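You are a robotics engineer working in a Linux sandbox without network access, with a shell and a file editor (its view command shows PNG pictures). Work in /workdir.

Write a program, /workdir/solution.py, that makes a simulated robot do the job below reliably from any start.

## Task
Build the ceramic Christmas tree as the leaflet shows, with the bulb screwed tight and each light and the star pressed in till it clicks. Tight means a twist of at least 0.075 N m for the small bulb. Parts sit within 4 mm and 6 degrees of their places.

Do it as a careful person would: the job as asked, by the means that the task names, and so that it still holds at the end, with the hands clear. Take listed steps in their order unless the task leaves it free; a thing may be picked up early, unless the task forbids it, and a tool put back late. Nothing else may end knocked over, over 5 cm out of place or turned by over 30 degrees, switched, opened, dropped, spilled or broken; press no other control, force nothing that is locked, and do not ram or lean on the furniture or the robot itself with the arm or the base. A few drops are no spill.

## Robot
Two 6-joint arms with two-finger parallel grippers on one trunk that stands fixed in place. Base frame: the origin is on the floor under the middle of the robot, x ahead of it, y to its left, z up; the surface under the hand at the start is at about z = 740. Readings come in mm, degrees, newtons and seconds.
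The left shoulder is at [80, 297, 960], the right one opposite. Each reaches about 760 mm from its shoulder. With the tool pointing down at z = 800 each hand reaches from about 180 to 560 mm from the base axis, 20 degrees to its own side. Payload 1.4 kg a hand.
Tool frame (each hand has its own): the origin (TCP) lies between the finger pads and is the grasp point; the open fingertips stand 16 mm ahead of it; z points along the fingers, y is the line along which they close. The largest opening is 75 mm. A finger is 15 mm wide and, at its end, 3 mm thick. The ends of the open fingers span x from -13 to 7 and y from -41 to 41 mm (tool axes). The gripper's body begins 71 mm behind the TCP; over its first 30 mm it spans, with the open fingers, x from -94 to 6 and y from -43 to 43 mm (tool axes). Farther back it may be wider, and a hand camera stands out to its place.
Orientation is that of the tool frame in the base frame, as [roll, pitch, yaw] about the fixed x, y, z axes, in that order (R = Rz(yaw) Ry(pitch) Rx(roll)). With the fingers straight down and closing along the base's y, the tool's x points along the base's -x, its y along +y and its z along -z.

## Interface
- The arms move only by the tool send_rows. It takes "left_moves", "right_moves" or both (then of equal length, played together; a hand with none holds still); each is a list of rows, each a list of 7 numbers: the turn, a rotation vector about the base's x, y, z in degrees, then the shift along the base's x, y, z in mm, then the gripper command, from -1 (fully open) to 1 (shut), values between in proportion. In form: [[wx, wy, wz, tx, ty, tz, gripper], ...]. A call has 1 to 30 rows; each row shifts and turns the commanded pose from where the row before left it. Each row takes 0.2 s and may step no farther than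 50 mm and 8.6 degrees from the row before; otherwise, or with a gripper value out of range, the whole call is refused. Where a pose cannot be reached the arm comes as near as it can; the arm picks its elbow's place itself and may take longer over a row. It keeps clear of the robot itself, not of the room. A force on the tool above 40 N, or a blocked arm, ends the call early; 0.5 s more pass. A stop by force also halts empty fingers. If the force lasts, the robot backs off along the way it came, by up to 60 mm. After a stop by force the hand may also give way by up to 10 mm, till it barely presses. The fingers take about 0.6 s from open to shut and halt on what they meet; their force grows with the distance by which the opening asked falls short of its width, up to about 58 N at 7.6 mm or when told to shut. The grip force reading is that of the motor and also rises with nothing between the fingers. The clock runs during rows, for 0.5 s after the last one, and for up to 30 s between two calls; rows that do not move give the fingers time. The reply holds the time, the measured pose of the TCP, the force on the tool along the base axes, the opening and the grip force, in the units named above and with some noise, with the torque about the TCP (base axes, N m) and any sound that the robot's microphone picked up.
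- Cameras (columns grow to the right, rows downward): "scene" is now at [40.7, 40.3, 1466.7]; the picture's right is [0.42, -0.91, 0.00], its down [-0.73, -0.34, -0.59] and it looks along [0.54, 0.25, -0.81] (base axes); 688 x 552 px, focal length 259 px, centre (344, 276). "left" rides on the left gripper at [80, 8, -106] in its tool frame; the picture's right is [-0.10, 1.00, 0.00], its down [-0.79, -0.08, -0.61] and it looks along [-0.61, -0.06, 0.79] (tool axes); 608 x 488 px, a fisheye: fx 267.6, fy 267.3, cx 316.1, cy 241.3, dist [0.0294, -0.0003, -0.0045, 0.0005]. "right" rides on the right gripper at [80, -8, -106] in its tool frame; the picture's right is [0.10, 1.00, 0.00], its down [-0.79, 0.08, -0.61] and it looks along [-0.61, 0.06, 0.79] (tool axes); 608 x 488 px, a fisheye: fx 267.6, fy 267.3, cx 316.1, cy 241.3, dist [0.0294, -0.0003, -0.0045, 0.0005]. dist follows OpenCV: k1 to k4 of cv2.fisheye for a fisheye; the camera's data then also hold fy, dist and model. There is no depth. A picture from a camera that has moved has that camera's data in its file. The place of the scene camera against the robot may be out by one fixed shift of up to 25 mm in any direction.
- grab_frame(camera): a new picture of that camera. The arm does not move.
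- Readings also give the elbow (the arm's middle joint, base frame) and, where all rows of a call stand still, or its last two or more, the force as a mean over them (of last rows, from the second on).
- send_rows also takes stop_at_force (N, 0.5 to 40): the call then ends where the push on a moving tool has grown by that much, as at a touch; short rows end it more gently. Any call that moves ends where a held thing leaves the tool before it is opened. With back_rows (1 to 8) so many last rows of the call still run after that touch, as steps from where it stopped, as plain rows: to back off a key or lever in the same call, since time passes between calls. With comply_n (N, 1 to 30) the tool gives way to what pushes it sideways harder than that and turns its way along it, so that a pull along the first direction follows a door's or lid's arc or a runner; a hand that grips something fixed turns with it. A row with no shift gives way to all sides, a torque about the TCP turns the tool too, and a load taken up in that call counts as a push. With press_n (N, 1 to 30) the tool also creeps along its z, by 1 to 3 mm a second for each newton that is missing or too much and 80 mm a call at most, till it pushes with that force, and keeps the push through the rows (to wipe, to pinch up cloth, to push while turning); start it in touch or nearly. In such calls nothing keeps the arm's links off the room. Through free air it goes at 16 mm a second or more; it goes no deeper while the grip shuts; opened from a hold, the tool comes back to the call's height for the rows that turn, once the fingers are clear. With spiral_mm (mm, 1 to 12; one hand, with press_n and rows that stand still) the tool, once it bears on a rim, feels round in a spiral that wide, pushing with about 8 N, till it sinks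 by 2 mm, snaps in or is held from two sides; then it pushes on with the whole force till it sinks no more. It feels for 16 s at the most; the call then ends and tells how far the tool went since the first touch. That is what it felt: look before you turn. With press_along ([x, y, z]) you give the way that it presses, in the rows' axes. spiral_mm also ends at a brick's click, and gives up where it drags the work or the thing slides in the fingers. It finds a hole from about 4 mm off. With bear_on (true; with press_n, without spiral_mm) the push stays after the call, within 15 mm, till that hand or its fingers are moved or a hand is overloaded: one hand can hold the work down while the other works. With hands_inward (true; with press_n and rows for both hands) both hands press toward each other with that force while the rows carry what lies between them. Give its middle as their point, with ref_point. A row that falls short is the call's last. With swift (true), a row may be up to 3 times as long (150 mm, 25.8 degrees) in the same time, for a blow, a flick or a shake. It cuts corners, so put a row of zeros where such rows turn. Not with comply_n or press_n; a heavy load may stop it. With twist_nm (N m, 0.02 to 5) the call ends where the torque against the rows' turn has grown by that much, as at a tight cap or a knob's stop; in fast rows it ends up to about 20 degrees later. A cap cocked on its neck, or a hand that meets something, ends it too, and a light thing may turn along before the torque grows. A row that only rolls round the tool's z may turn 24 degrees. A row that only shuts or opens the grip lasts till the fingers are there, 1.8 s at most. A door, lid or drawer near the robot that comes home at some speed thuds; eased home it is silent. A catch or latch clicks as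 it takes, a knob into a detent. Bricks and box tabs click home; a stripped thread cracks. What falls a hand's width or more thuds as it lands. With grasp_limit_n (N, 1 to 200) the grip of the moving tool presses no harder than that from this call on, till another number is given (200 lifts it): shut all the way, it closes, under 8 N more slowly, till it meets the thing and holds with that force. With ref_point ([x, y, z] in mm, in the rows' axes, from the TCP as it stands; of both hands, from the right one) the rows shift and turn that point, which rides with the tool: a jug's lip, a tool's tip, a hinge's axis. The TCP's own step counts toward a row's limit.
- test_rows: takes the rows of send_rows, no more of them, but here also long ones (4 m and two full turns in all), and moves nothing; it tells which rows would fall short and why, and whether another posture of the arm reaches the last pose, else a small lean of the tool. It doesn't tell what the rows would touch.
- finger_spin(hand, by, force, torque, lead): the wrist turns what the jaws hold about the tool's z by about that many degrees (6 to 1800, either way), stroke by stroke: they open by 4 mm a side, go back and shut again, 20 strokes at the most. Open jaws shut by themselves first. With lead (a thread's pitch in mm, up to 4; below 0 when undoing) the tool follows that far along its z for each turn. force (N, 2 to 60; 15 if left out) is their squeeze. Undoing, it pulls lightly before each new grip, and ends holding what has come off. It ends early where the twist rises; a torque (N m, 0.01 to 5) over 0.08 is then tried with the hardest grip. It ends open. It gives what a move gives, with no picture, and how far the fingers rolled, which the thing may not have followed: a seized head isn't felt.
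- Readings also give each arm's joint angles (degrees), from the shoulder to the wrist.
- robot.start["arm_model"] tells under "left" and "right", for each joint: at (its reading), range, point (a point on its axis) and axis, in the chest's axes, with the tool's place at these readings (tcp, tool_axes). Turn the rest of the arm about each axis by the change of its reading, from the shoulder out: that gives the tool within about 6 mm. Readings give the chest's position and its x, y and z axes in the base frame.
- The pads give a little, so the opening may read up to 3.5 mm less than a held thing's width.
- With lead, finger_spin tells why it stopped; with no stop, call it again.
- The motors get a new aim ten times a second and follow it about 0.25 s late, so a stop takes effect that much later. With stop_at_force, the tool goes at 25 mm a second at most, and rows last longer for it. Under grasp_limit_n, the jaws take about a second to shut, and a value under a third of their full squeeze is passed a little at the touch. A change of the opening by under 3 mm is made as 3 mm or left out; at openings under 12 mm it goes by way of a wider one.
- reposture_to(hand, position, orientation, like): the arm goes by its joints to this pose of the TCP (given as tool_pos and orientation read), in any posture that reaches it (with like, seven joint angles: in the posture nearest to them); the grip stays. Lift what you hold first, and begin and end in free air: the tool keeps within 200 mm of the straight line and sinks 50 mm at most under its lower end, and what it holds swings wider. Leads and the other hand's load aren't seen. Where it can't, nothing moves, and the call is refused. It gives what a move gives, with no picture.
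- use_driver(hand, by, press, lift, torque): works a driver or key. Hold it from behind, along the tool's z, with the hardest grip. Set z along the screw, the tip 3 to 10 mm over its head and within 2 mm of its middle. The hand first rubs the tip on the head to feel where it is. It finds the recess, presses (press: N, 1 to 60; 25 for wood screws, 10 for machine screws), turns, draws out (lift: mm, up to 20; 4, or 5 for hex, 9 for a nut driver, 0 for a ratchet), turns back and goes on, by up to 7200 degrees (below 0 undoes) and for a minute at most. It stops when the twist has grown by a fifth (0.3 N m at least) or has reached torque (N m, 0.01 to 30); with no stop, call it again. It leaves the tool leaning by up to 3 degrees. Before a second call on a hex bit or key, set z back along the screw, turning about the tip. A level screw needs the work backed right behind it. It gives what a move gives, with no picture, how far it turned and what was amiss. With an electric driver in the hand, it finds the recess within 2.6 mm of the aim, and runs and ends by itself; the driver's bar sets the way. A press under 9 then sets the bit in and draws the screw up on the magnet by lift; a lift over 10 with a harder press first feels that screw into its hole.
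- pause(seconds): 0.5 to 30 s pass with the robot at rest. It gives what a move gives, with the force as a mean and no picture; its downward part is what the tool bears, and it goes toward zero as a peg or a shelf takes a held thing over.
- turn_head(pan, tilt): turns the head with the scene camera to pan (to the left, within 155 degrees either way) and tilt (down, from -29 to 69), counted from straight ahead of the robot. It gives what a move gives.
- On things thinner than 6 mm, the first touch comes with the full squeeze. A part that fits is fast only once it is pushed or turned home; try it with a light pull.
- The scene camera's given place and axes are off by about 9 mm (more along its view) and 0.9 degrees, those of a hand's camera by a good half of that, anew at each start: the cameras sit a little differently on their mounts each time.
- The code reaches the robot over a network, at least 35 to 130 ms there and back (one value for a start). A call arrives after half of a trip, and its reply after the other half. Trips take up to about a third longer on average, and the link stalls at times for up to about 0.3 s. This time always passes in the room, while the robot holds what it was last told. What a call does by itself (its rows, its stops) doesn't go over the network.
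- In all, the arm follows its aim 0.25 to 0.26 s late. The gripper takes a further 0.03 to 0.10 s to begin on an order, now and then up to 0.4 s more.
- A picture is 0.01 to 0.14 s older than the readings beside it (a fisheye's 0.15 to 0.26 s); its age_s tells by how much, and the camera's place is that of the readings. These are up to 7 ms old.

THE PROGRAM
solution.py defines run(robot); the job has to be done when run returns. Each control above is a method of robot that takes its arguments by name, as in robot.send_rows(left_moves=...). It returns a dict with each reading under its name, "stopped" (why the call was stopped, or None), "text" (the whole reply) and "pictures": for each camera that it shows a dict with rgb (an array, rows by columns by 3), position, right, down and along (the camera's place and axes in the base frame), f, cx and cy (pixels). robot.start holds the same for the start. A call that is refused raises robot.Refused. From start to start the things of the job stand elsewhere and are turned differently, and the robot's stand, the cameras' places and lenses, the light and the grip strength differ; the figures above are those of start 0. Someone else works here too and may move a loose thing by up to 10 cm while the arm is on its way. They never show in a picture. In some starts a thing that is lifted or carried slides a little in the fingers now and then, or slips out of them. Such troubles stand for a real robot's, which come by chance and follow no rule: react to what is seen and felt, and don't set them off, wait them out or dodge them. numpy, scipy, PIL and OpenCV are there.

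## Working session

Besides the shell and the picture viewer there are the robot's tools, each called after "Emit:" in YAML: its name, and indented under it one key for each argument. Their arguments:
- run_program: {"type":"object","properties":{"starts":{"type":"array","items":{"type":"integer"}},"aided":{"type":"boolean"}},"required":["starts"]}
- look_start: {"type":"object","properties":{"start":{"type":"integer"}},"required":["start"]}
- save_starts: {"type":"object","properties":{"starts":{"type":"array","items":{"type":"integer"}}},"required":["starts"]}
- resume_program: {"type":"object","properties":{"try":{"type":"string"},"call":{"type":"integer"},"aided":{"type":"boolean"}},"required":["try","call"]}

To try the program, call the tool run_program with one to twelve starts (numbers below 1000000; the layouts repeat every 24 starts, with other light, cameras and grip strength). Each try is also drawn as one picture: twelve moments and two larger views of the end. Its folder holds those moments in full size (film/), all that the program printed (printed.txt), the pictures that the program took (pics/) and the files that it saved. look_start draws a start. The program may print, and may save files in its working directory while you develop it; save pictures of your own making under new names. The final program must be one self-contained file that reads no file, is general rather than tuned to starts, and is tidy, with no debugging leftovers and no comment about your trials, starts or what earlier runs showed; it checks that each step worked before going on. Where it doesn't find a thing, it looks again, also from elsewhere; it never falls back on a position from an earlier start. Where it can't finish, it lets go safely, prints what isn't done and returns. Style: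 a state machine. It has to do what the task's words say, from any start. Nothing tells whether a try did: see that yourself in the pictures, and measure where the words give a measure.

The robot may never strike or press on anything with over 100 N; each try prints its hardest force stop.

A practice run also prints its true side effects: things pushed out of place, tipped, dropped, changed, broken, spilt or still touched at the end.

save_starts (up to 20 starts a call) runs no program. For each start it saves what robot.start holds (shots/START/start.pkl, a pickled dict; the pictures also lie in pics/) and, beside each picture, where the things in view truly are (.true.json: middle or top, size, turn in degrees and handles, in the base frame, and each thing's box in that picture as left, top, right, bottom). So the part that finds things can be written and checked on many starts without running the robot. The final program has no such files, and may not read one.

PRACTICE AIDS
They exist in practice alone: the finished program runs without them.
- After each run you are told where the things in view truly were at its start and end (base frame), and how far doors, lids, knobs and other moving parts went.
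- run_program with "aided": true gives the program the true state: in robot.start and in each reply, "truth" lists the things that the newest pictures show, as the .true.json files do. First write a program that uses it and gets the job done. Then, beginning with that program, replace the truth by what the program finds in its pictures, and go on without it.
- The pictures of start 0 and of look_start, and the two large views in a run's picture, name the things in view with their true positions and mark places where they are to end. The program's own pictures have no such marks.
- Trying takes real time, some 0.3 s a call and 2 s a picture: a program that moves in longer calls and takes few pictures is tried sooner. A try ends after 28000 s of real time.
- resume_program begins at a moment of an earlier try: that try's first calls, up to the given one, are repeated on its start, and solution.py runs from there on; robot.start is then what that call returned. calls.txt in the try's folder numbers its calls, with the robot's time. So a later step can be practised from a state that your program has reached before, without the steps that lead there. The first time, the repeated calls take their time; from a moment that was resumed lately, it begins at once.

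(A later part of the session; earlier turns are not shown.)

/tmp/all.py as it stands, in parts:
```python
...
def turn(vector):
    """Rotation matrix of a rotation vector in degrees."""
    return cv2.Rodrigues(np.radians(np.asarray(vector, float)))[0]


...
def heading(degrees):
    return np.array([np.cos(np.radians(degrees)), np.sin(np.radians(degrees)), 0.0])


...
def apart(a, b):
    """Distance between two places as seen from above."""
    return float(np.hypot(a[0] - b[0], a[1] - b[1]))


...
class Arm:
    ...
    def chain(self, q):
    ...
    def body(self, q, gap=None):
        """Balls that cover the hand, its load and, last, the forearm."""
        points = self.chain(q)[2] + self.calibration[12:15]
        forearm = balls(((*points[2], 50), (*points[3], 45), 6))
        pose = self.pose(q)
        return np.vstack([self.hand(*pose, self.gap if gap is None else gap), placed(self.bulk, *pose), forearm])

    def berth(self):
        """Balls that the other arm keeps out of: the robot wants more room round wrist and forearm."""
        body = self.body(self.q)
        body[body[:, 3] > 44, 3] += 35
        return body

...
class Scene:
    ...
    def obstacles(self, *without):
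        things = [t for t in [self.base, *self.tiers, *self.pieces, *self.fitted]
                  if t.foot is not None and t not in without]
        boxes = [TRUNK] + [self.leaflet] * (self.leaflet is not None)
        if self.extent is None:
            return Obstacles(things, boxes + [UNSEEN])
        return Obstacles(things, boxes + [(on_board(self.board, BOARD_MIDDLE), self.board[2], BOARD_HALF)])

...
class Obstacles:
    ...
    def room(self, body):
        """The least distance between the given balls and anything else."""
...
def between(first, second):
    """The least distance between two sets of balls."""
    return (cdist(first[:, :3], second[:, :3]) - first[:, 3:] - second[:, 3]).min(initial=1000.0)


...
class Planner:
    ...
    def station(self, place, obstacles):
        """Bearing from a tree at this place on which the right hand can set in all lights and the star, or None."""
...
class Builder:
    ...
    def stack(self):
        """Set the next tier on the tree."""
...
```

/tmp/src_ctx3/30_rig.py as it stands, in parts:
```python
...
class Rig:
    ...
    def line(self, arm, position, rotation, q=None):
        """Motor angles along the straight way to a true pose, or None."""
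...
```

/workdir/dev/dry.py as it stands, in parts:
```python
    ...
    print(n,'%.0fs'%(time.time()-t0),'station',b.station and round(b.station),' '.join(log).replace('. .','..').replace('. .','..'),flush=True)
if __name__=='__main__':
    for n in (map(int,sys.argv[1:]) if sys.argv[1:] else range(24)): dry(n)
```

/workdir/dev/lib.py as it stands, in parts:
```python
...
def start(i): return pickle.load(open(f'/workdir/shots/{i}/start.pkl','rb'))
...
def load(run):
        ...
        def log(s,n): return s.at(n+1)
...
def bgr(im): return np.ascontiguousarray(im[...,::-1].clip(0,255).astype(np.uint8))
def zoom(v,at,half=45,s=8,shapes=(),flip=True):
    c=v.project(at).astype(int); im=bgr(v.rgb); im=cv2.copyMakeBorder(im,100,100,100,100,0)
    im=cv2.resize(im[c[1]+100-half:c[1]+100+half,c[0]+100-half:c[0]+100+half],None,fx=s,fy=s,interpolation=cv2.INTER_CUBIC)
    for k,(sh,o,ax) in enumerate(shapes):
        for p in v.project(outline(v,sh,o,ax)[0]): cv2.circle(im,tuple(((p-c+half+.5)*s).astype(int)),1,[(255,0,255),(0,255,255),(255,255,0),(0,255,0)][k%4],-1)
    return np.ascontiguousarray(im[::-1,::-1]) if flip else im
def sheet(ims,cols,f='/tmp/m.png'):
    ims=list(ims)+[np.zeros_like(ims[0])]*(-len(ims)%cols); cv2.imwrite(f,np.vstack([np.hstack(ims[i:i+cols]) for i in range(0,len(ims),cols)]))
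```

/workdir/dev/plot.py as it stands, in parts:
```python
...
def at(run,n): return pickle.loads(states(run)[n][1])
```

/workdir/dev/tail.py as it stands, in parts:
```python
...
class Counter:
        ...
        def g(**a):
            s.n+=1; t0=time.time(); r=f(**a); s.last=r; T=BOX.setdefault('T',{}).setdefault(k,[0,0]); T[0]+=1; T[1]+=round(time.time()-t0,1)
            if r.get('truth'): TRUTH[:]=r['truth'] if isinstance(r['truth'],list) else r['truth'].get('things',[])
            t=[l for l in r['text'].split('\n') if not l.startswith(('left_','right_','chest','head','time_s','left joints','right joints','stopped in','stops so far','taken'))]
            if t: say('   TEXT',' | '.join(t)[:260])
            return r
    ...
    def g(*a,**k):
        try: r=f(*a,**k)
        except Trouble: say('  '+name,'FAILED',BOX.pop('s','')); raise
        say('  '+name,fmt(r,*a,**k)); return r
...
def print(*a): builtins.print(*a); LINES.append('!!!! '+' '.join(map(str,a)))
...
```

```bash
cd /workdir/dev; cat > t.py <<'E'
from plot import *
ims=[]
for st,n in ((158,689),(146,655),(146,933),(161,287),(164,303)):
    b=at(f'045_start{st}',n); L,R=b.left,b.right
    print(st,n,'L',L.q.round(),'R',R.q.round(),'d',between(L.body(L.q),R.berth()).round(),between(R.body(R.q),L.berth()).round(), 'room R',b.scene.obstacles(R.held).room(R.body(R.q)).round())
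    print(L.chain(L.q)[2].round().tolist(),R.chain(R.q)[2].round().tolist())
    im=np.full((800,360,3),240,np.uint8); k=.35
    for f in (lambda p:(int((550-p[1])*k),int((800-p[0])*k)),lambda p:(int((550-p[1])*k),int(330+(1500-p[2])*k)),lambda p:(int((p[0]+100)*k),int(560+(1400-p[2])*k))):
        for A,c in ((L,(200,0,0)),(R,(0,0,200))):
            for p in A.body(A.q): cv2.circle(im,f(p),max(1,int(p[3]*k)),c,1)
            P=A.chain(A.q)[2]
            for a,d in zip(P,P[1:]): cv2.line(im,f(a),f(d),c,2)
    ims.append(im)
sheet(ims,5)
E
python3 t.py
```

```text
158 689 L [  9.  72.  47.  26.  52. -36.] R [55. 29. 98. -4. 90. -0.] d 37.0 2.0 room R 30.0
[[60.0, 300.0, 919.0], [80.0, 297.0, 960.0], [328.0, 256.0, 1041.0], [567.0, 218.0, 972.0], [641.0, 206.0, 934.0], [621.0, 187.0, 889.0]] [[60.0, -300.0, 919.0], [71.0, -284.0, 960.0], [143.0, -179.0, 1191.0], [276.0, 12.0, 1094.0], [324.0, 81.0, 1087.0], [329.0, 87.0, 1035.0]]
146 655 L [ 12.  22.  89.  49.  79. -23.] R [ 43.  55.  58.  64. 105. -45.] d 22.0 50.0 room R 58.0
[[60.0, 300.0, 919.0], [79.0, 296.0, 960.0], [178.0, 274.0, 1204.0], [422.0, 222.0, 1170.0], [484.0, 209.0, 1114.0], [457.0, 207.0, 1068.0]] [[60.0, -300.0, 919.0], [74.0, -286.0, 960.0], [232.0, -137.0, 1110.0], [413.0, 34.0, 1067.0], [444.0, 64.0, 995.0], [423.0, 31.0, 959.0]]
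146 933 L [ 19.   5. 133.  28. 104.  42.] R [ 50.  27. 100.  -0.  90.  -3.] d 46.0 11.0 room R 34.0
[[60.0, 300.0, 919.0], [79.0, 293.0, 960.0], [102.0, 285.0, 1223.0], [297.0, 216.0, 1078.0], [349.0, 198.0, 1015.0], [323.0, 216.0, 973.0]] [[60.0, -300.0, 919.0], [73.0, -285.0, 960.0], [150.0, -191.0, 1195.0], [297.0, -13.0, 1095.0], [350.0, 51.0, 1083.0], [353.0, 55.0, 1030.0]]
161 287 L [  8.  13. 114.  29.  79. -24.] R [ 61.  36.  97.  63. 126. 110.] d 114.0 114.0 room R 27.0
[[60.0, 300.0, 919.0], [80.0, 297.0, 960.0], [138.0, 289.0, 1218.0], [368.0, 258.0, 1119.0], [434.0, 249.0, 1068.0], [411.0, 245.0, 1020.0]] [[60.0, -300.0, 919.0], [70.0, -282.0, 960.0], [143.0, -148.0, 1175.0], [249.0, 47.0, 1054.0], [257.0, 63.0, 972.0], [254.0, 13.0, 955.0]]
164 303 L [ 11.  20. 104.  32.  79. -24.] R [ 44.  27. 123.  19.  97.  40.] d 186.0 207.0 room R 5.0
[[60.0, 300.0, 919.0], [80.0, 296.0, 960.0], [170.0, 278.0, 1207.0], [401.0, 231.0, 1118.0], [466.0, 218.0, 1066.0], [443.0, 216.0, 1018.0]] [[60.0, -300.0, 919.0], [74.0, -286.0, 960.0], [161.0, -201.0, 1194.0], [285.0, -81.0, 1010.0], [322.0, -44.0, 945.0], [302.0, -70.0, 903.0]]
```

View /tmp/m.png

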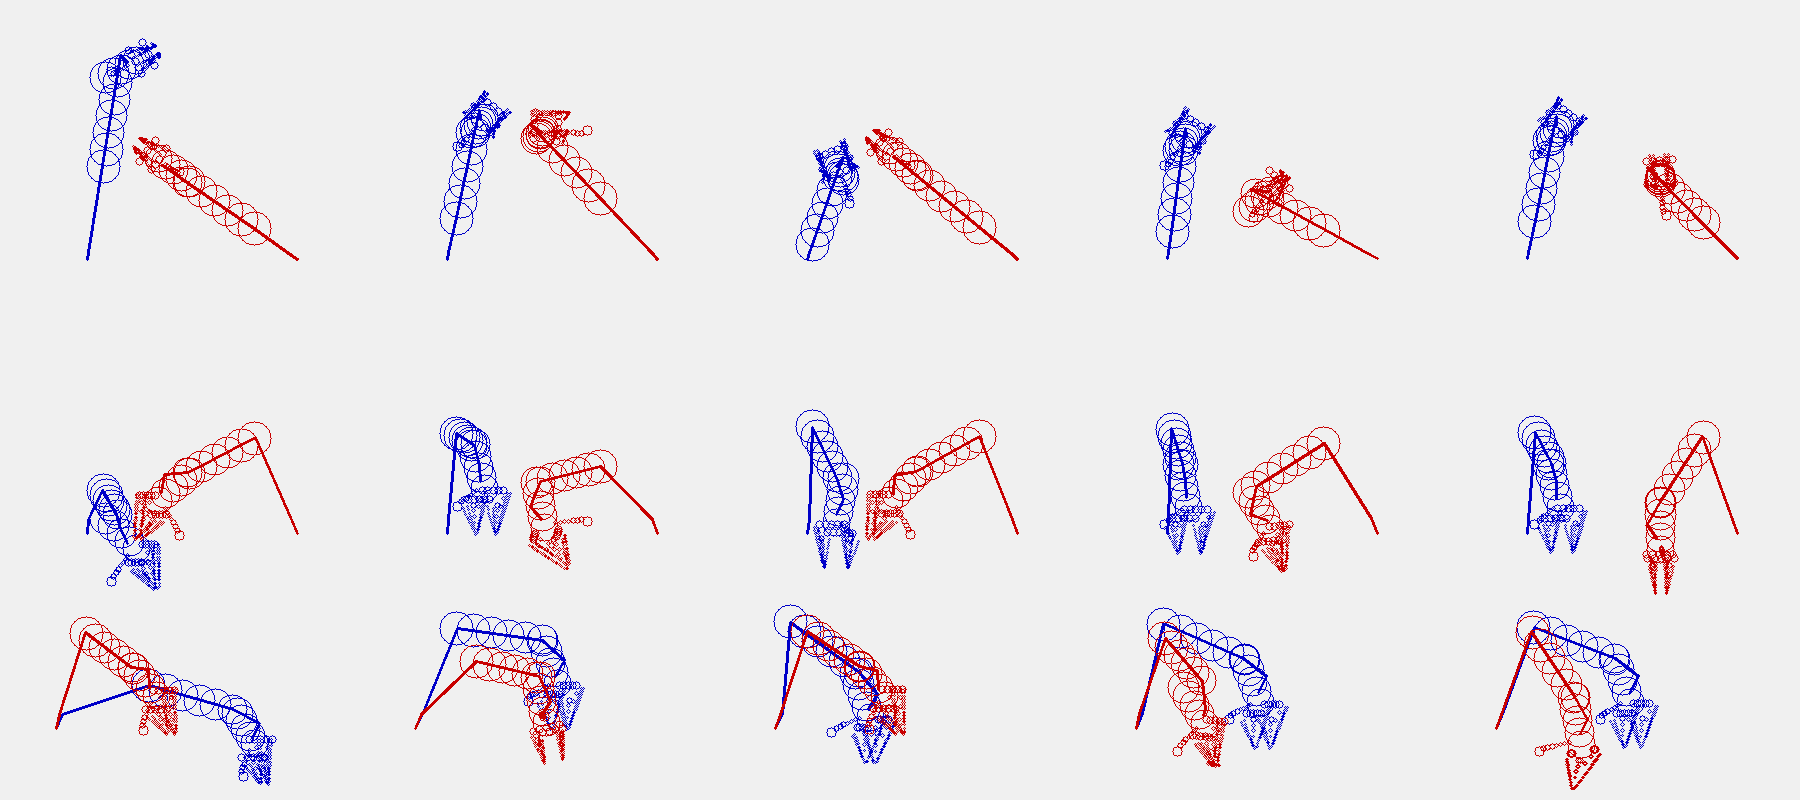

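View /workdir/runs/045_start161/film.png

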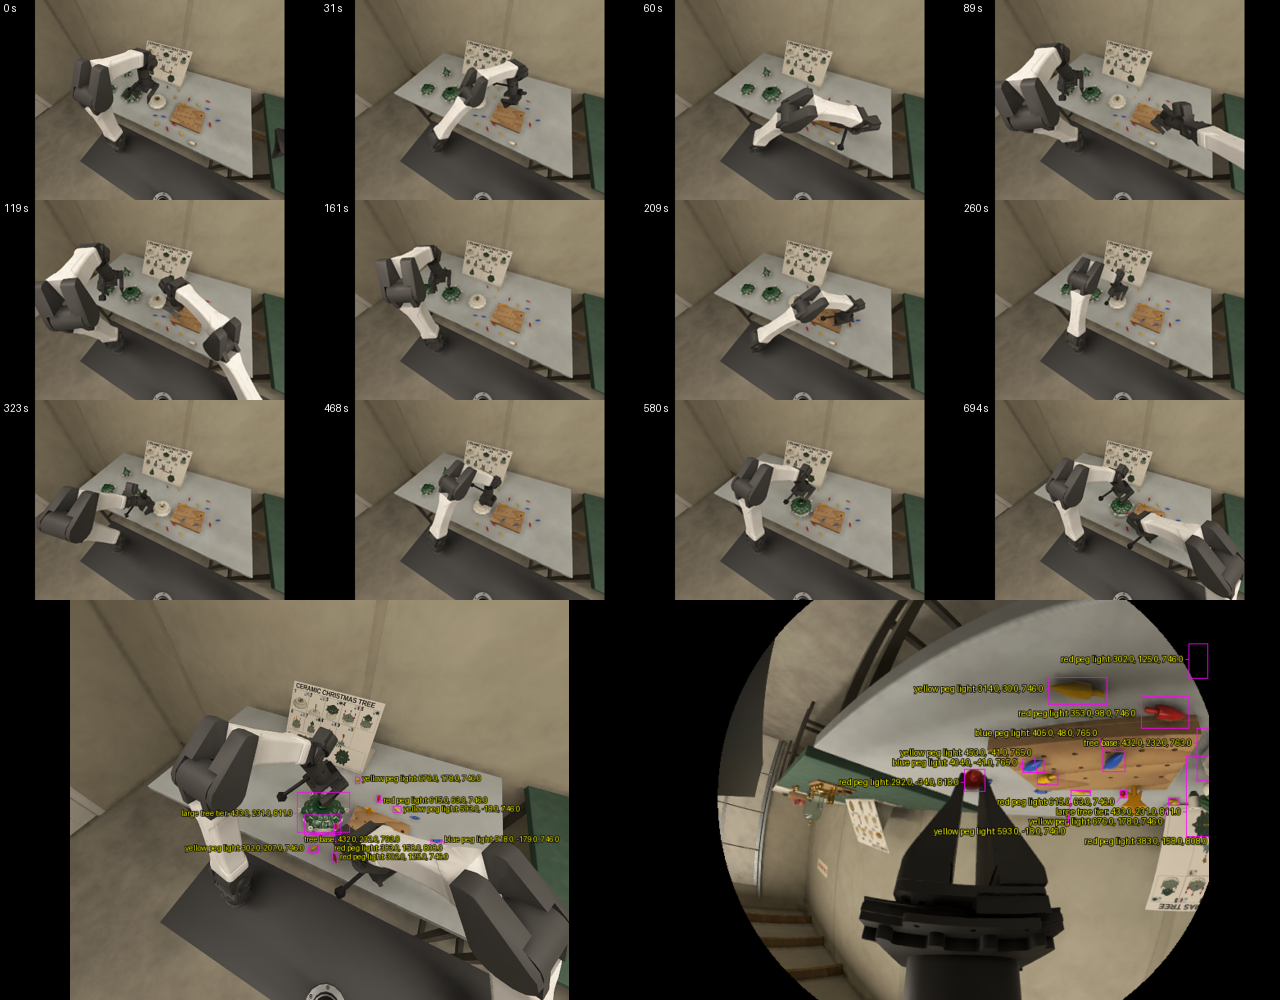

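```bash
cd /workdir/dev; cat > t.py <<'E'
from lib import *
ims=[]
for n in (0,8,17):
    p=start(n)['pictures']['scene']; R=np.array([p['right'],p['down'],p['along']]).T
    xs=np.arange(350,-150,-1.); ys=np.arange(550,-550,-1.); P=np.stack([*np.meshgrid(xs,ys,indexing='ij'),np.full((len(xs),len(ys)),900.)],-1)
    l=(P-p['position'])@R; u=(l[...,0]/l[...,2]*p['f']+p['cx']).astype(np.float32); v=(l[...,1]/l[...,2]*p['f']+p['cy']).astype(np.float32)
    im=bgr(cv2.remap(np.asarray(p['rgb']),u,v,1)*1.5)
    for x in (135,170): cv2.line(im,(0,350-x),(1100,350-x),(255,0,255),1)
    for y in (-350,350): cv2.line(im,(550-y,0),(550-y,500),(255,0,255),1)
    ims.append(im[:380])
sheet(ims,1)
E
python3 t.py; cd ../runs; for s in 157 159 166 158; do echo "=== $s"; awk '/== clear/{f=1} /== set_bulb/{f=0} f' 045_start$s/log.txt | grep -E "take|again|!!!!|jaws . 0 " | cut -c1-170 | tail -22; done
```

```text
=== 157
!!!! clear: the blue light is not well in the fingers
 144  take blue light [677.3 282.1 745.9] left 321 35 21.7
 147   again blue light True [674.6 282.8 745.9] d [-2.8  0.7  0. ] yaw 140.7 -0.5 []
 150   jaws l 0 -> 10.3 (52 N) F [-2.9 -0.3  1. ]
 156   jaws r 0 -> 0.0 (40 N) F [ 0.7 -0.3  0.3]
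 160   again blue light True [697.3  -1.4 745.9] d [-1.2  2.3  0. ] yaw -94.7 1.3 [([492.0, -90.0, 765.0], -154.0, 90, [757.0, 773.0])]
 164   again blue light True [682.4 -13.7 745.9] d [-14.8 -12.3   0. ] yaw -89.3 5.5 [([492.0, -90.0, 765.0], -154.0, 90, [757.0, 773.0])]
 165   jaws r 0 -> 0.0 (40 N) F [ 3.   0.5 -2.2]
 167   again blue light True [677.9 -13.6 745.9] d [-4.5  0.1  0. ] yaw -89.1 0.1 [([492.0, -90.0, 765.0], -154.0, 90, [757.0, 773.0])]
!!!! clear: the blue light lies otherwise than was thought
 168   jaws r 0 -> 0.0 (40 N) F [-3.2 -1.2  0. ]
 170   again blue light True [682.3 -12.  745.9] d [4.4 1.6 0. ] yaw -89.2 -0.1 [([492.0, -90.0, 765.0], -154.0, 90, [757.0, 773.0])]
!!!! clear: the blue light lies otherwise than was thought
 171   jaws r 0 -> 0.0 (40 N) F [ 2.3  0.6 -1.8]
 173   again blue light True [679.  -12.4 745.9] d [-3.3 -0.4  0. ] yaw -89.0 0.2 [([492.0, -90.0, 765.0], -154.0, 90, [757.0, 773.0])]
!!!! clear: the blue light lies otherwise than was thought
 174   jaws r 0 -> 0.0 (40 N) F [-2.8 -0.9  0.2]
 176   again blue light True [681.4 -11.7 745.9] d [2.4 0.7 0. ] yaw -89.1 -0.1 [([492.0, -90.0, 765.0], -154.0, 90, [757.0, 773.0])]
 180   again blue light True [665.6 -20.4 745.9] d [-15.8  -8.7   0. ] yaw -80.7 8.4 [([492.0, -90.0, 765.0], -154.0, 90, [757.0, 773.0])]
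 180  take blue light [665.6 -20.4 745.9] left -51 50 27.7
 184   again blue light True [668.9 -22.5 745.9] d [ 3.3 -2.1  0. ] yaw -79.8 0.9 [([492.0, -90.0, 765.0], -154.0, 90, [757.0, 773.0])]
!!!! clear: the blue light lies farther off than was thought
=== 159
 119   again yellow light True [647.2  15.9 745.9] d [-15.2   6.6   0. ] yaw 53.1 0.6 [([659.0, 16.0, 746.0], 143.0, 90, [739.0, 753.0])]
 120   jaws l 0 -> 0.0 (43 N) F [ 1.9 -1.1 -1.3]
 122   again yellow light True [645.3  20.  745.9] d [-2.   4.1  0. ] yaw 53.2 0.1 [([659.0, 16.0, 746.0], 143.0, 90, [739.0, 753.0])]
!!!! clear: the yellow light lies otherwise than was thought
 122  take blue light [629.9 -62.9 745.9] right 72 45 28.7
 126   again blue light True [630.4 -65.3 745.9] d [ 0.5 -2.4  0. ] yaw 73.0 0.8 []
 129   jaws r 0 -> 10.6 (56 N) F [ 0.4  0.1 -0.4]
 136   jaws r 0 -> 0.0 (43 N) F [1.7 1.1 0.4]
 138   again red light True [722.9 -19.  745.9] d [-4.3  6.   0. ] yaw 85.1 2.2 [([739.0, -26.0, 746.0], 85.0, 90, [740.0, 752.0])]
!!!! clear: the red light lies otherwise than was thought
 139   jaws r 0 -> 0.0 (43 N) F [-2.6 -0.8  1. ]
 141   again red light True [728.9 -21.7 745.9] d [ 6.  -2.7  0. ] yaw 85.0 -0.1 [([739.0, -26.0, 746.0], 85.0, 90, [740.0, 752.0])]
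!!!! clear: the red light lies otherwise than was thought
 142   jaws r 0 -> 0.0 (43 N) F [ 2.6  1.2 -1.3]
 144   again red light True [725.9 -21.8 745.9] d [-3.  -0.1  0. ] yaw 85.2 0.2 [([739.0, -26.0, 746.0], 85.0, 90, [740.0, 752.0])]
 148   again red light True [716.  -25.8 745.9] d [-9.9 -4.   0. ] yaw 89.6 4.4 [([729.0, -28.0, 746.0], 180.0, 90, [739.0, 753.0])]
 149   jaws r 0 -> 0.0 (43 N) F [ 1.4  1.  -1.9]
 151   again red light True [721.9 -25.2 745.9] d [6.  0.6 0. ] yaw 89.8 0.2 [([729.0, -28.0, 746.0], 180.0, 90, [739.0, 753.0])]
!!!! clear: the red light lies otherwise than was thought
 152   jaws r 0 -> 0.0 (43 N) F [-2.6  0.3  0.9]
 154   again red light True [728.5 -26.1 745.9] d [ 6.6 -0.9  0. ] yaw 88.7 -1.1 [([729.0, -28.0, 746.0], 180.0, 90, [739.0, 753.0])]
!!!! clear: the red light lies otherwise than was thought
=== 166
 107   jaws l 0 -> 20.7 (26 N) F [-0.6  0.1  1.7]
 112  take yellow light [333.1 321.1 745.9] left -71 10 28.7
 115   again yellow light True [334.8 321.  745.9] d [ 1.7 -0.1  0. ] yaw -71.4 -0.2 [([345.0, 312.0, 746.0], -72.0, 90, [740.0, 752.0])]
 118   jaws l 0 -> 10.4 (56 N) F [-0.2  0.2  5.1]
 123  take blue light [659.2 264.3 745.9] left 4 35 28.7
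 126   again blue light True [660.  265.8 745.9] d [0.9 1.5 0. ] yaw -176.1 0.2 []
 129   jaws l 0 -> 10.7 (56 N) F [-1.4 -0.1  6.5]
 134  take red light [697.7  95.4 745.9] left 323 45 56.0
 137   again red light False [697.7  95.4 745.9] d [0. 0. 0.] yaw 52.7 0.0 [([705.0, 81.0, 746.0], 52.0, 90, [740.0, 752.0])]
!!!! clear: the red light is not where it was
 168   jaws l 0 -> 0.0 (40 N) F [-0.5 -0.9 -1.2]
 170   again red light True [697.1  92.7 745.9] d [-0.8 -0.2  0. ] yaw 53.0 182.4 [([705.0, 81.0, 746.0], 52.0, 90, [740.0, 752.0])]
!!!! clear: the red light lies otherwise than was thought
 170  take red light [697.1  92.7 745.9] left 323 45 56.0
 173   again red light True [704.3  94.1 745.9] d [7.2 1.4 0. ] yaw 54.7 1.7 [([705.0, 81.0, 746.0], 52.0, 90, [740.0, 752.0])]
!!!! clear: the red light lies farther off than was thought
 174   jaws l 0 -> 0.0 (42 N) F [ 0.7 -0.4  0.4]
 176   again red light True [698.6  92.4 745.9] d [-5.7 -1.7  0. ] yaw 52.9 -1.8 [([705.0, 81.0, 746.0], 52.0, 90, [740.0, 752.0])]
!!!! clear: the red light lies otherwise than was thought
 176  take red light [698.6  92.4 745.9] left 323 45 56.0
 179   again red light True [710.1  91.8 745.9] d [11.5 -0.6  0. ] yaw 54.7 1.9 [([705.0, 81.0, 746.0], 52.0, 90, [740.0, 752.0])]
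!!!! clear: the red light lies farther off than was thought
=== 158
  70  take red light [438.7  98.7 745.9] left -50 35 28.7
  72   again red light True [436.7  99.6 745.9] d [-2.   0.9  0. ] yaw -50.5 -0.1 [([437.0, 103.0, 746.0], -49.0, 90, [740.0, 752.0])]
  75   jaws l 0 -> 10.4 (60 N) F [-1.4  2.1  6.3]
  80  take red light [594.4 204.3 745.9] left 57 45 24.7
  83   again red light True [591.3 204.2 745.9] d [-3.2 -0.1  0. ] yaw -108.4 0.1 [([590.0, 210.0, 746.0], -107.0, 90, [740.0, 752.0])]
  86   jaws l 0 -> 10.7 (59 N) F [-0.1 -2.4  3.2]
  92   jaws l 0 -> 0.0 (46 N) F [ 0.1  0.8 -1.9]
  94   again yellow light True [699.8  35.6 745.9] d [-2.9  5.6  0. ] yaw 30.9 2.5 [([700.0, 40.0, 746.0], 31.0, 90, [740.0, 752.0])]
!!!! clear: the yellow light lies otherwise than was thought
  95   jaws l 0 -> 0.0 (45 N) F [-0.3  0.5  0.4]
  97   again yellow light True [701.   32.7 745.9] d [ 1.2 -2.9  0. ] yaw 30.6 -0.3 [([700.0, 40.0, 746.0], 31.0, 90, [740.0, 752.0])]
!!!! clear: the yellow light lies otherwise than was thought
  98   jaws l 0 -> 0.0 (46 N) F [ 2.  -2.2 -0.6]
 100   again yellow light True [699.2  34.4 745.9] d [-1.8  1.7  0. ] yaw 30.6 -0.0 [([700.0, 40.0, 746.0], 31.0, 90, [740.0, 752.0])]
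 104   again yellow light True [680.6  36.8 745.9] d [-18.7   2.5   0. ] yaw 52.1 21.5 [([681.0, 46.0, 746.0], 143.0, 90, [739.0, 753.0])]
 104  take yellow light [680.6  36.8 745.9] left 322 50 56.0
 107   again yellow light True [680.   40.5 745.9] d [-0.6  3.7  0. ] yaw 53.0 0.9 [([681.0, 46.0, 746.0], 143.0, 90, [739.0, 753.0])]
 109   jaws l 0 -> 39.1 (16 N) F [ 0.5 -0.3  1.2]
```

View /tmp/m.png

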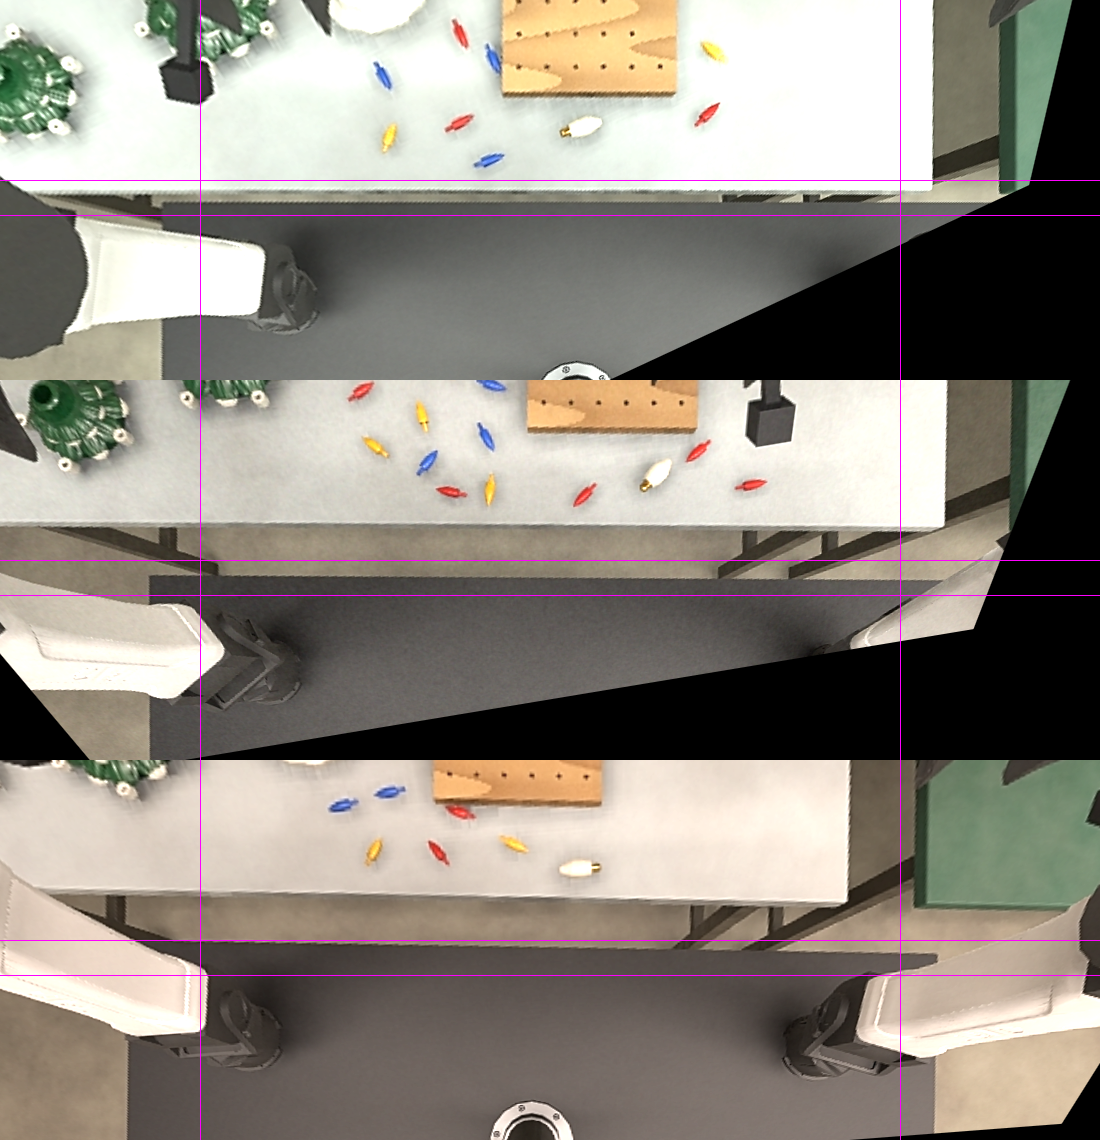

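```bash
cd /workdir/runs; show(){ echo "=== $1 $2"; grep -n -m${5:-1} -B$3 -A$4 "$2" 045_start$1/log.txt | cut -d- -f2- | cut -c1-215; }; show 147 '!!!! light: the red light does not' 36 0 | grep -v descend; show 150 '!!!! light: the yellow light does not' 30 0 | grep -v descend; awk '/== shift/{f=1} f' 045_start148/log.txt | grep -E "again|stand|==" | head -24 | cut -c1-160
```

```text
=== 147 !!!! light: the red light does not
 431   jaws l 28.7 -> 29.2 (0 N) F [-0.6 -0.1 -0.3]
 433   jaws l 0 -> 10.6 (55 N) F [-3.   0.7  5.6]
 434   lift l gap 10.6 F [ 0.7 -0.4 -1.2]
 437   jaws l 28.7 -> 28.6 (0 N) F [0.2 0.7 0.7]
 438  take red light [ 396.7 -150.2  764.2] right -66 -35 28.7
 441   jaws r 50 -> 50.3 (0 N) F [-0.4  1.2 -0.2]
 443   again red light True [ 394.6 -149.6  764.2] d [-2.1  0.6  0. ] yaw -66.4 -0.4 [([404.0, -145.0, 765.0], -159.0, 89, [758.0, 772.0])]
 444   jaws r 28.7 -> 28.3 (0 N) F [-1.6 -0.1 -0.4]
 446   jaws r 0 -> 10.7 (55 N) F [-1.1 -0.4  0.9]
 447   lift r gap 10.6 F [ 0.6  0.2 -0.9]
 448  take large tier [481.4 141.6 843.3] left 7 25 75
 449   jaws l 75 -> 75.0 (0 N) F [ 0.3 -0.5 -1.3]
 451   again large tier True [481.3 141.4 842.5] d [-0.1 -0.3 -0.8] yaw 96.1 -0.5 [([481.0, 148.0, 811.0], 38.0, 0, [775.0, 847.0])]
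 453   jaws l 0 -> 49.4 (55 N) F [-0.6  0.2  7.7]
 455   drive l [0. 0. 0.] 9 at [479.1 143.3 841.8] F [-1.3 -2.1  4.7] [([482.0, 147.0, 811.0], -24.0, 0, [775.0, 848.0])]
 456   drive l [0. 0. 0.] 20 at [476.7 145.2 839.4] F [ 0.1 -2.7 19.8] [([481.0, 147.0, 811.0], -25.0, 0, [775.0, 847.0])]
 459   offset miss [  1.8   3.4 -18. ] mouth [407.7  90.5 796.9]  w [-2.1  2.  -0.8] 0.98 | d [-2.4  0.7 -0.9] 1.00 | r [-0.8  0.8 -0.5] 1.00 | r [-2.3 -0.3  0.7] 0.60
 462   offset miss [-1.4  0.9 -3.2] mouth [407.3  91.1 797. ]  w [-0.4  0.6  0.1] 0.91 | d [-0.8 -0.5  0.7] 1.00 | r [ 0.1 -0.   0.2] 0.98 | r [-1.4 -0.7  1.1] 0.50
 465   offset miss [-1.1  0.8 -3.4] mouth [407.4  91.1 797.5]  w [0.1 0.  0.5] 0.92 | d [-0.3 -0.9  1.2] 1.00 | r [ 0. -0.  0.] 0.98 | r [-0.3 -0.7  1. ] 0.50
 468   offset miss [ 2.4 -0.1 -3.3] mouth [407.3  91.4 798. ]  w [-0.1  0.3  0.6] 0.95 | d [-0.2 -0.7  1. ] 1.00 | r [-0.  -0.  -0.2] 1.00 | r [-2.  -0.6  1. ] 0.60
 471   offset miss [-2.  -0.3 -4.6] mouth [406.9  91.8 797.8]  w [-0.4  0.4 -0.2] 0.91 | d [-0.  -0.5  0.7] 1.00 | r [0.  0.  0.2] 1.00 | r [-0.3 -0.6  0.9] 0.48
 474   offset miss [ 2.3  0.2 -4.6] mouth [406.9  91.7 797.8]  w [ 0.  -0.1 -0.1] 0.94 | d [ 0.3 -0.7  1. ] 1.00 | r [-0.  -0.  -0.1] 1.00 | r [-1.5 -0.5  0.8] 0.61
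 477   offset miss [-1.  -0.7 -3.8] mouth [407.4  91.2 797.7]  w [ 0.4 -0.5 -0.1] 0.94 | d [ 0.2 -0.7  0.9] 1.00 | r [0. 0. 0.] 1.00 | r [-0.4 -0.7  1. ] 0.50
 480   offset miss [ 2.9  0.2 -5.4] mouth [407.2  91.4 797.7]  w [-0.2  0.2 -0.1] 0.91 | d [-0.1 -0.6  0.8] 1.00 | r [0.  0.  0.1] 1.00 | r [-1.9 -0.5  0.8] 0.56
330:!!!! light: the red light does not find its way in
=== 150 !!!! light: the yellow light does not
 739  take yellow light [399.4 -25.8 764.2] right -31 -25 28.7
 741   jaws r 50 -> 49.6 (0 N) F [1.1 0.4 0.5]
 743   again yellow light True [398.5 -25.7 764.2] d [-0.9  0.2  0. ] yaw -31.0 0.1 [([413.0, -23.0, 765.0], -121.0, 90, [757.0, 773.0])]
 744   jaws r 28.7 -> 28.5 (0 N) F [ 1.  -0.5 -0.3]
 746   jaws r 0 -> 10.7 (54 N) F [ 3.7 -0.4  2.9]
 747   lift r gap 10.7 F [ 0.2 -0.3  0.2]
 748  take middle tier [484.2 191.5 891. ] left 32 25 69.0
 751   jaws l 69 -> 68.5 (0 N) F [-0.7 -1.3 -0.6]
 753   again middle tier True [485.5 191.  890.7] d [ 1.2 -0.5 -0.3] yaw 150.7 -7.2 [([503.0, 193.0, 866.0], 7.0, 0, [833.0, 899.0])]
 755   jaws l 0 -> 32.6 (55 N) F [-1.3  0.9  7.5]
 757   drive l [0. 0. 0.] 9 at [485.  190.2 890.1] F [-1.1  1.2 10.8] [([501.0, 189.0, 866.0], -45.0, 0, [833.0, 899.0])]
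 758   drive l [0. 0. 0.] 20 at [480.7 191.1 886.2] F [ 3.1 -0.6 20.2] [([501.0, 189.0, 866.0], -45.0, 0, [833.0, 899.0])]
 761   offset miss [  5.8 -10.5 -13. ] mouth [451.2 133.5 854.8]  w [ 9.  -6.4  3.5] 0.81 | d [ 8.4 -1.6  5.8] 1.00 | y [ 0.1 -0.1 -0.9] 0.97 | y [-2.6 -0.8 -0.4] 0.63
 764   offset miss [-4.2 -1.7 -5. ] mouth [452.5 132.5 854.7]  w [ 1.3 -1.  -0.1] 0.99 | d [ 0.7  0.7 -0.5] 1.00 | y [ 0.1 -0.  -0.1] 0.90 | y [ 0.2  3.9 -4.9] 0.50
 767   offset miss [ 6.3 -1.3 -4.8] mouth [452.9 132.2 854.2]  w [ 0.4 -0.3 -0.5] 1.00 | d [ 0.   0.9 -1.2] 1.00 | y [-0.  -0.   0.1] 0.96 | y [-2.1 -0.9 -0. ] 0.60
 770   offset miss [-3.8 -0.5 -4.8] mouth [453.4 131.8 854.8]  w [ 0.5 -0.4  0.6] 1.00 | d [-0.3  0.7 -1. ] 1.00 | y [ 0.   0.  -0.4] 0.94 | y [-0.8  4.5 -6.4] 0.51
 773   offset miss [ 5.2  0.5 -3.7] mouth [453.  132.1 854. ]  w [-0.4  0.3 -0.8] 1.00 | d [-0.7  1.1 -1.8] 1.00 | y [-0.   0.  -0.1] 0.93 | y [-2.2 -1.4  0.6] 0.58
 776   offset miss [-2.2  1.4 -3.4] mouth [452.2 132.8 855. ]  w [-0.8  0.6  1. ] 1.00 | d [-0.2  0.7 -1. ] 1.00 | y [ 0.  -0.  -0.1] 0.99 | y [-0.7  3.3 -4.8] 0.51
 779   offset miss [ 4.9  0.6 -3.3] mouth [452.4 132.6 855. ]  w [ 0.3 -0.2  0. ] 1.00 | d [ 0.1  0.9 -1.1] 1.00 | y [-0.   0.   0.1] 0.99 | y [-1.7 -1.6  1.1] 0.56
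 782   offset miss [-3.3  0.1 -3.7] mouth [453.2 132.  854.9]  w [ 0.7 -0.5 -0.1] 1.00 | d [-0.5  0.5 -0.9] 1.00 | y [ 0.  -0.   0.4] 0.90 | y [ 0.1  4.9 -6.4] 0.49
553:!!!! light: the yellow light does not find its way in
 101 == shift t 239.3 real 366
 104   again base True [477.3 353.6 783. ] d [ 0.9 -0.3  0. ] yaw 0.0 0.0 [([491.0, 341.0, 763.0], 29.0, 0, [740.0, 787.0])]
 113   stand [392.4 245.9 740. ] high 0.4
 115 == clear t 263.9 real 392
 115 == choose t 263.9 real 392
 115 == set_bulb t 263.9 real 392
 117   again bulb True [ 299.3 -161.7  751. ] d [-1.1  0.1  0. ] yaw 177.9 -0.4 [([302.0, -168.0, 751.0], -118.0, 94, [736.0, 765.0])]
 129   again bulb True [440.9 -32.5 769.4] d [ 1.  -2.5  0. ] yaw -55.0 -0.4 [([445.0, -42.0, 770.0], -106.0, 94, [756.0, 784.0])]
 136   again base True [394.6 246.2 783. ] d [2.2 0.3 0. ] yaw -16.6 0.0 [([406.0, 237.0, 763.0], 12.0, 0, [740.0, 787.0])]
 159 == tighten t 332.4 real 486
 165   again base True [393.9 244.6 783. ] d [-0.7 -1.7  0. ] yaw -16.6 0.0 [([406.0, 235.0, 763.0], 12.0, 0, [740.0, 787.0])]
 174   again base True [403.8 246.2 783. ] d [9.9 1.6 0. ] yaw -16.6 0.0 [([416.0, 237.0, 763.0], 1.0, 0, [740.0, 787.0])]
 183   again base True [412.1 247.5 783. ] d [8.3 1.3 0. ] yaw -16.6 0.0 [([424.0, 238.0, 763.0], -8.0, 0, [740.0, 787.0])]
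 192   again base True [419.6 249.2 783. ] d [7.5 1.8 0. ] yaw -16.6 0.0 [([431.0, 239.0, 763.0], -16.0, 0, [740.0, 787.0])]
 201   again base True [419.4 249.6 783. ] d [-0.3  0.4  0. ] yaw -16.6 0.0 [([431.0, 239.0, 763.0], -16.0, 0, [740.0, 787.0])]
 210   again base True [420.1 250.2 783. ] d [0.7 0.6 0. ] yaw -16.6 0.0 [([431.0, 239.0, 763.0], -16.0, 0, [740.0, 787.0])]
 217 == choose t 539.7 real 675
 217 == plan t 539.7 real 675
 217 == recover t 539.7 real 676
 225 == survey t 549.8 real 685
 247 == choose t 585.4 real 728
 247 == plan t 585.4 real 728
 247 == recover t 585.4 real 729
 255 == survey t 597.7 real 737
```

```bash
cd /workdir/dev; cat > t.py <<'E'
from plot import *
b=at('045_start148',217); sc=b.scene; P=b.planner
print(sc.base.foot,[ (t.foot) for t in sc.tiers],b.site,b.station)
fixed = sc.obstacles(sc.base, *[piece for piece in sc.pieces if piece.kind != "star"], *sc.fitted)
print(P.station(sc.base.foot,fixed),P.station(b.site,fixed),[(p.kind,p.foot) for p in fixed.things])
place=b.site; rim = np.array([[*place[:2], 790, 0]]) + [[*(85 * heading(a)), 0] for a in range(0, 360, 15)]
print(fixed.room(rim - [0, 0, 28, 0]),fixed.room(rim),apart(place,b.left.foot),apart(place,b.right.foot))
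ims=[]
for st,ns,m in ((147,(462,465,468,471,474),[407,91,797]),(150,(764,767,770,773,776),[452.5,132,854]),):
    b,V,S=load(f'045_start{st}')
    for n in ns:
        v=V.log(n); ims.append(zoom(v,np.array(m)+[0,0,8],half=25,s=7,flip=True))
sheet(ims,5)
E
python3 t.py
```

```text
[420.05 250.23 740.  ] [array([454.64, 572.73, 739.04]), array([300.77, 773.51, 738.76]), array([499.07, 815.88, 738.71])] [392.41 245.9  740.  ] -121.34603106285022
None -121.34603106285022 [('tier', array([454.64, 572.73, 739.04])), ('tier', array([300.77, 773.51, 738.76])), ('tier', array([499.07, 815.88, 738.71])), ('star', array([457.43,  86.53, 746.9 ]))]
21.397077871243738 37.9925642912935 336.8846354555488 639.1935368931839
```

View /tmp/m.png

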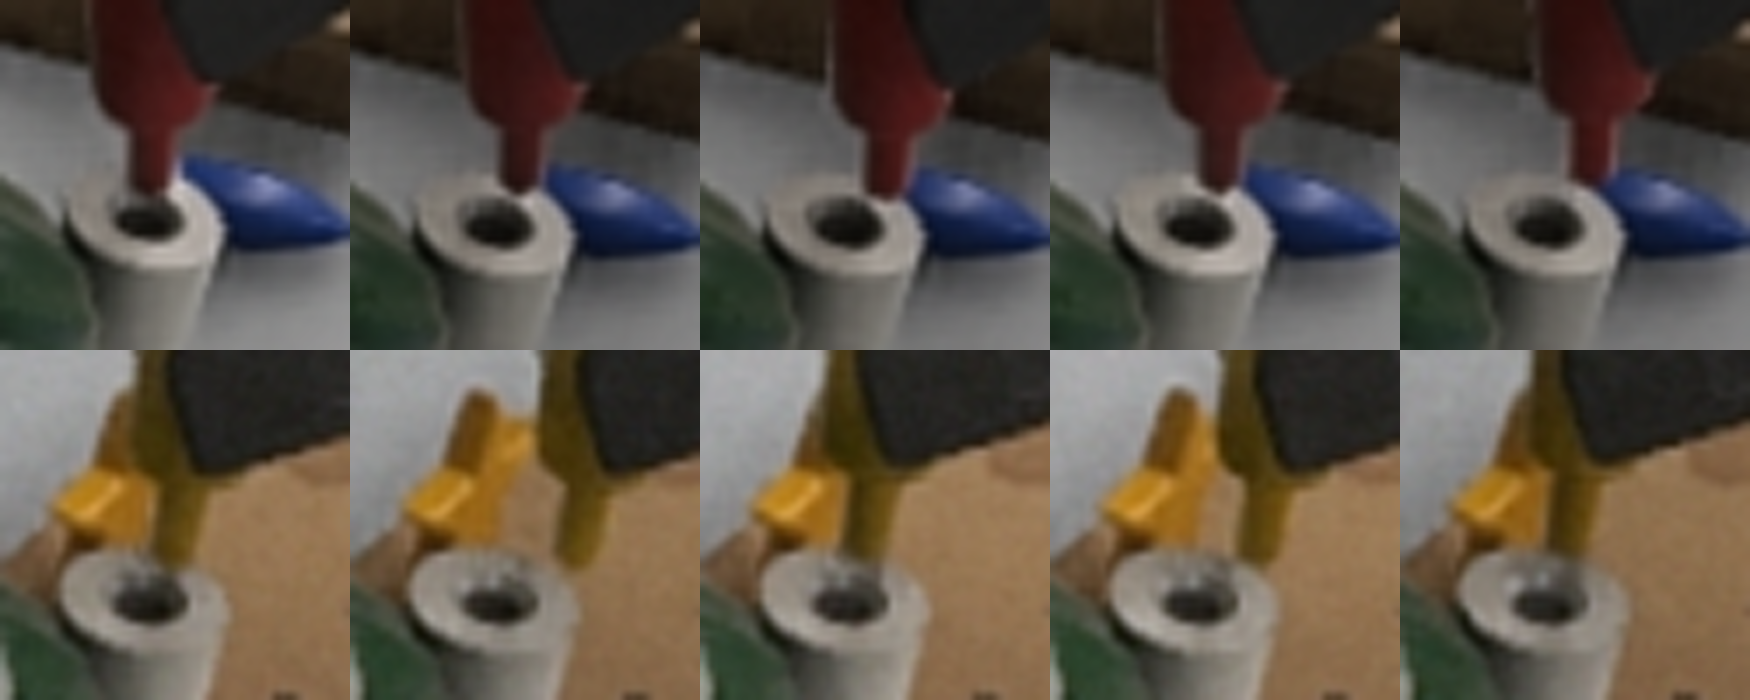

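```bash
cd /workdir/dev; cat > looks.py <<'E'
# looks.py RUN... : cache the two views of every logged offset
from plot import *
import re
def collect(runs):
    out=[]
    for d in runs:
        run=os.path.basename(d); b,V,S=load(run); seq=None; ns=[e['n'] for e in V.entries]
        for l in open(d+'/log.txt'):
            m=re.match(r' *(\d+) == (\w+)',l)
            if m:
                seq=None; state=m.group(2); n0=int(m.group(1))
            if ' take ' in l and ' right ' in l: kind=l.split()[2]
            m=re.match(r' *(\d+) +offset miss \[(.*?)\] mouth \[(.*?)\] +\w \[(.*?)\]',l)
            if m:
                n=int(m.group(1)); miss,mouth,d0=[np.array(g.split(),float) for g in m.groups()[1:]]
                if seq is None:
                    st=pickle.loads(S[max(k for k in S if k!='end' and k<=n)][1]).station
                    seq=dict(run=run,kind=kind,state=state,station=st,looks=[],guess=mouth-d0,ok=False); out.append(seq)
                i=ns.index(n+1); near,far=V[i-1],V[i]
                for v in (near,far): v.rgb=v.rgb.astype(np.float16)
                seq['looks'].append(dict(n=n,i=i,mouth=mouth,end=mouth-turn([0,0,st+180])@miss,miss=miss))
            if seq and 'heard: snap' in l: seq['ok']=True
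    return out
if __name__=='__main__':
    out=collect(sorted(d for r in sys.argv[1:] for d in glob.glob(f'/workdir/runs/{r}*')))
    pickle.dump(out,open('/tmp/looks.pkl','wb')); print(len(out),collections.Counter((s['kind'],len(s['looks'])) for s in out))
E
python3 looks.py 045; cd ../runs; grep -h -E "depth" 045*/log.txt | awk '{printf "%s ", $3}'; echo; grep -c "heard: snap" 045*/log.txt | tr '\n' ' '; echo; grep -h -A1 "heard: snap" 045*/log.txt | grep drive | sed -E 's/.*\] ([0-9]+) at.*/\1/' | sort | uniq -c
```

```text
106 Counter({('red', 3): 16, ('yellow', 2): 13, ('blue', 2): 11, ('red', 2): 9, ('yellow', 4): 7, ('blue', 3): 7, ('red', 6): 6, ('red', 5): 5, ('yellow', 3): 5, ('red', 4): 4, ('yellow', 5): 3, ('bulb', 3): 2, ('red', 8): 2, ('star', 2): 2, ('bulb', 5): 2, ('bulb', 6): 2, ('yellow', 6): 2, ('blue', 5): 2, ('bulb', 4): 2, ('star', 1): 1, ('bulb', 2): 1, ('yellow', 8): 1, ('yellow', 1): 1})
3.4 2.1 1.5 3.5 3.9 4.2 3.4 3.6 3.2 3.5 3.5 3.1 3.7 3.3 4.4 3.1 5.2 4.7 3.5 4.3 5.3 4.3 4.7 4.2 4.2 4.9 4.5 4.7 3.5 2.6 5.3 4.7 4.9 3.7 3.2 2.2 4.2 5.1 4.5 4.3 4.7 4.4 5.4 5.3 4.8 4.5 4.7 4.9 3.4 5.0 4.8 6.4 2.8 2.9 4.7 4.6 3.1 2.7 4.3 3.1 2.8 4.9 4.8 5.3 5.3 5.0 4.9 4.5 4.8 3.0 4.7 5.0 4.6 4.7 4.2 4.6 4.4 4.9 4.1 4.2 3.2 5.0 4.8 4.6 4.9 2.9 4.3 4.2 4.7 4.4 4.0 4.1 4.4 4.4 3.9 3.9 2.6 4.1 3.2 5.0 4.2 4.5 
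045_start145/log.txt:15 045_start146/log.txt:15 045_start147/log.txt:16 045_start148/log.txt:0 045_start150/log.txt:15 045_start152/log.txt:15 045_start157/log.txt:0 045_start158/log.txt:10 045_start159/log.txt:0 045_start161/log.txt:1 045_start164/log.txt:3 045_start166/log.txt:0 
     90 16
```

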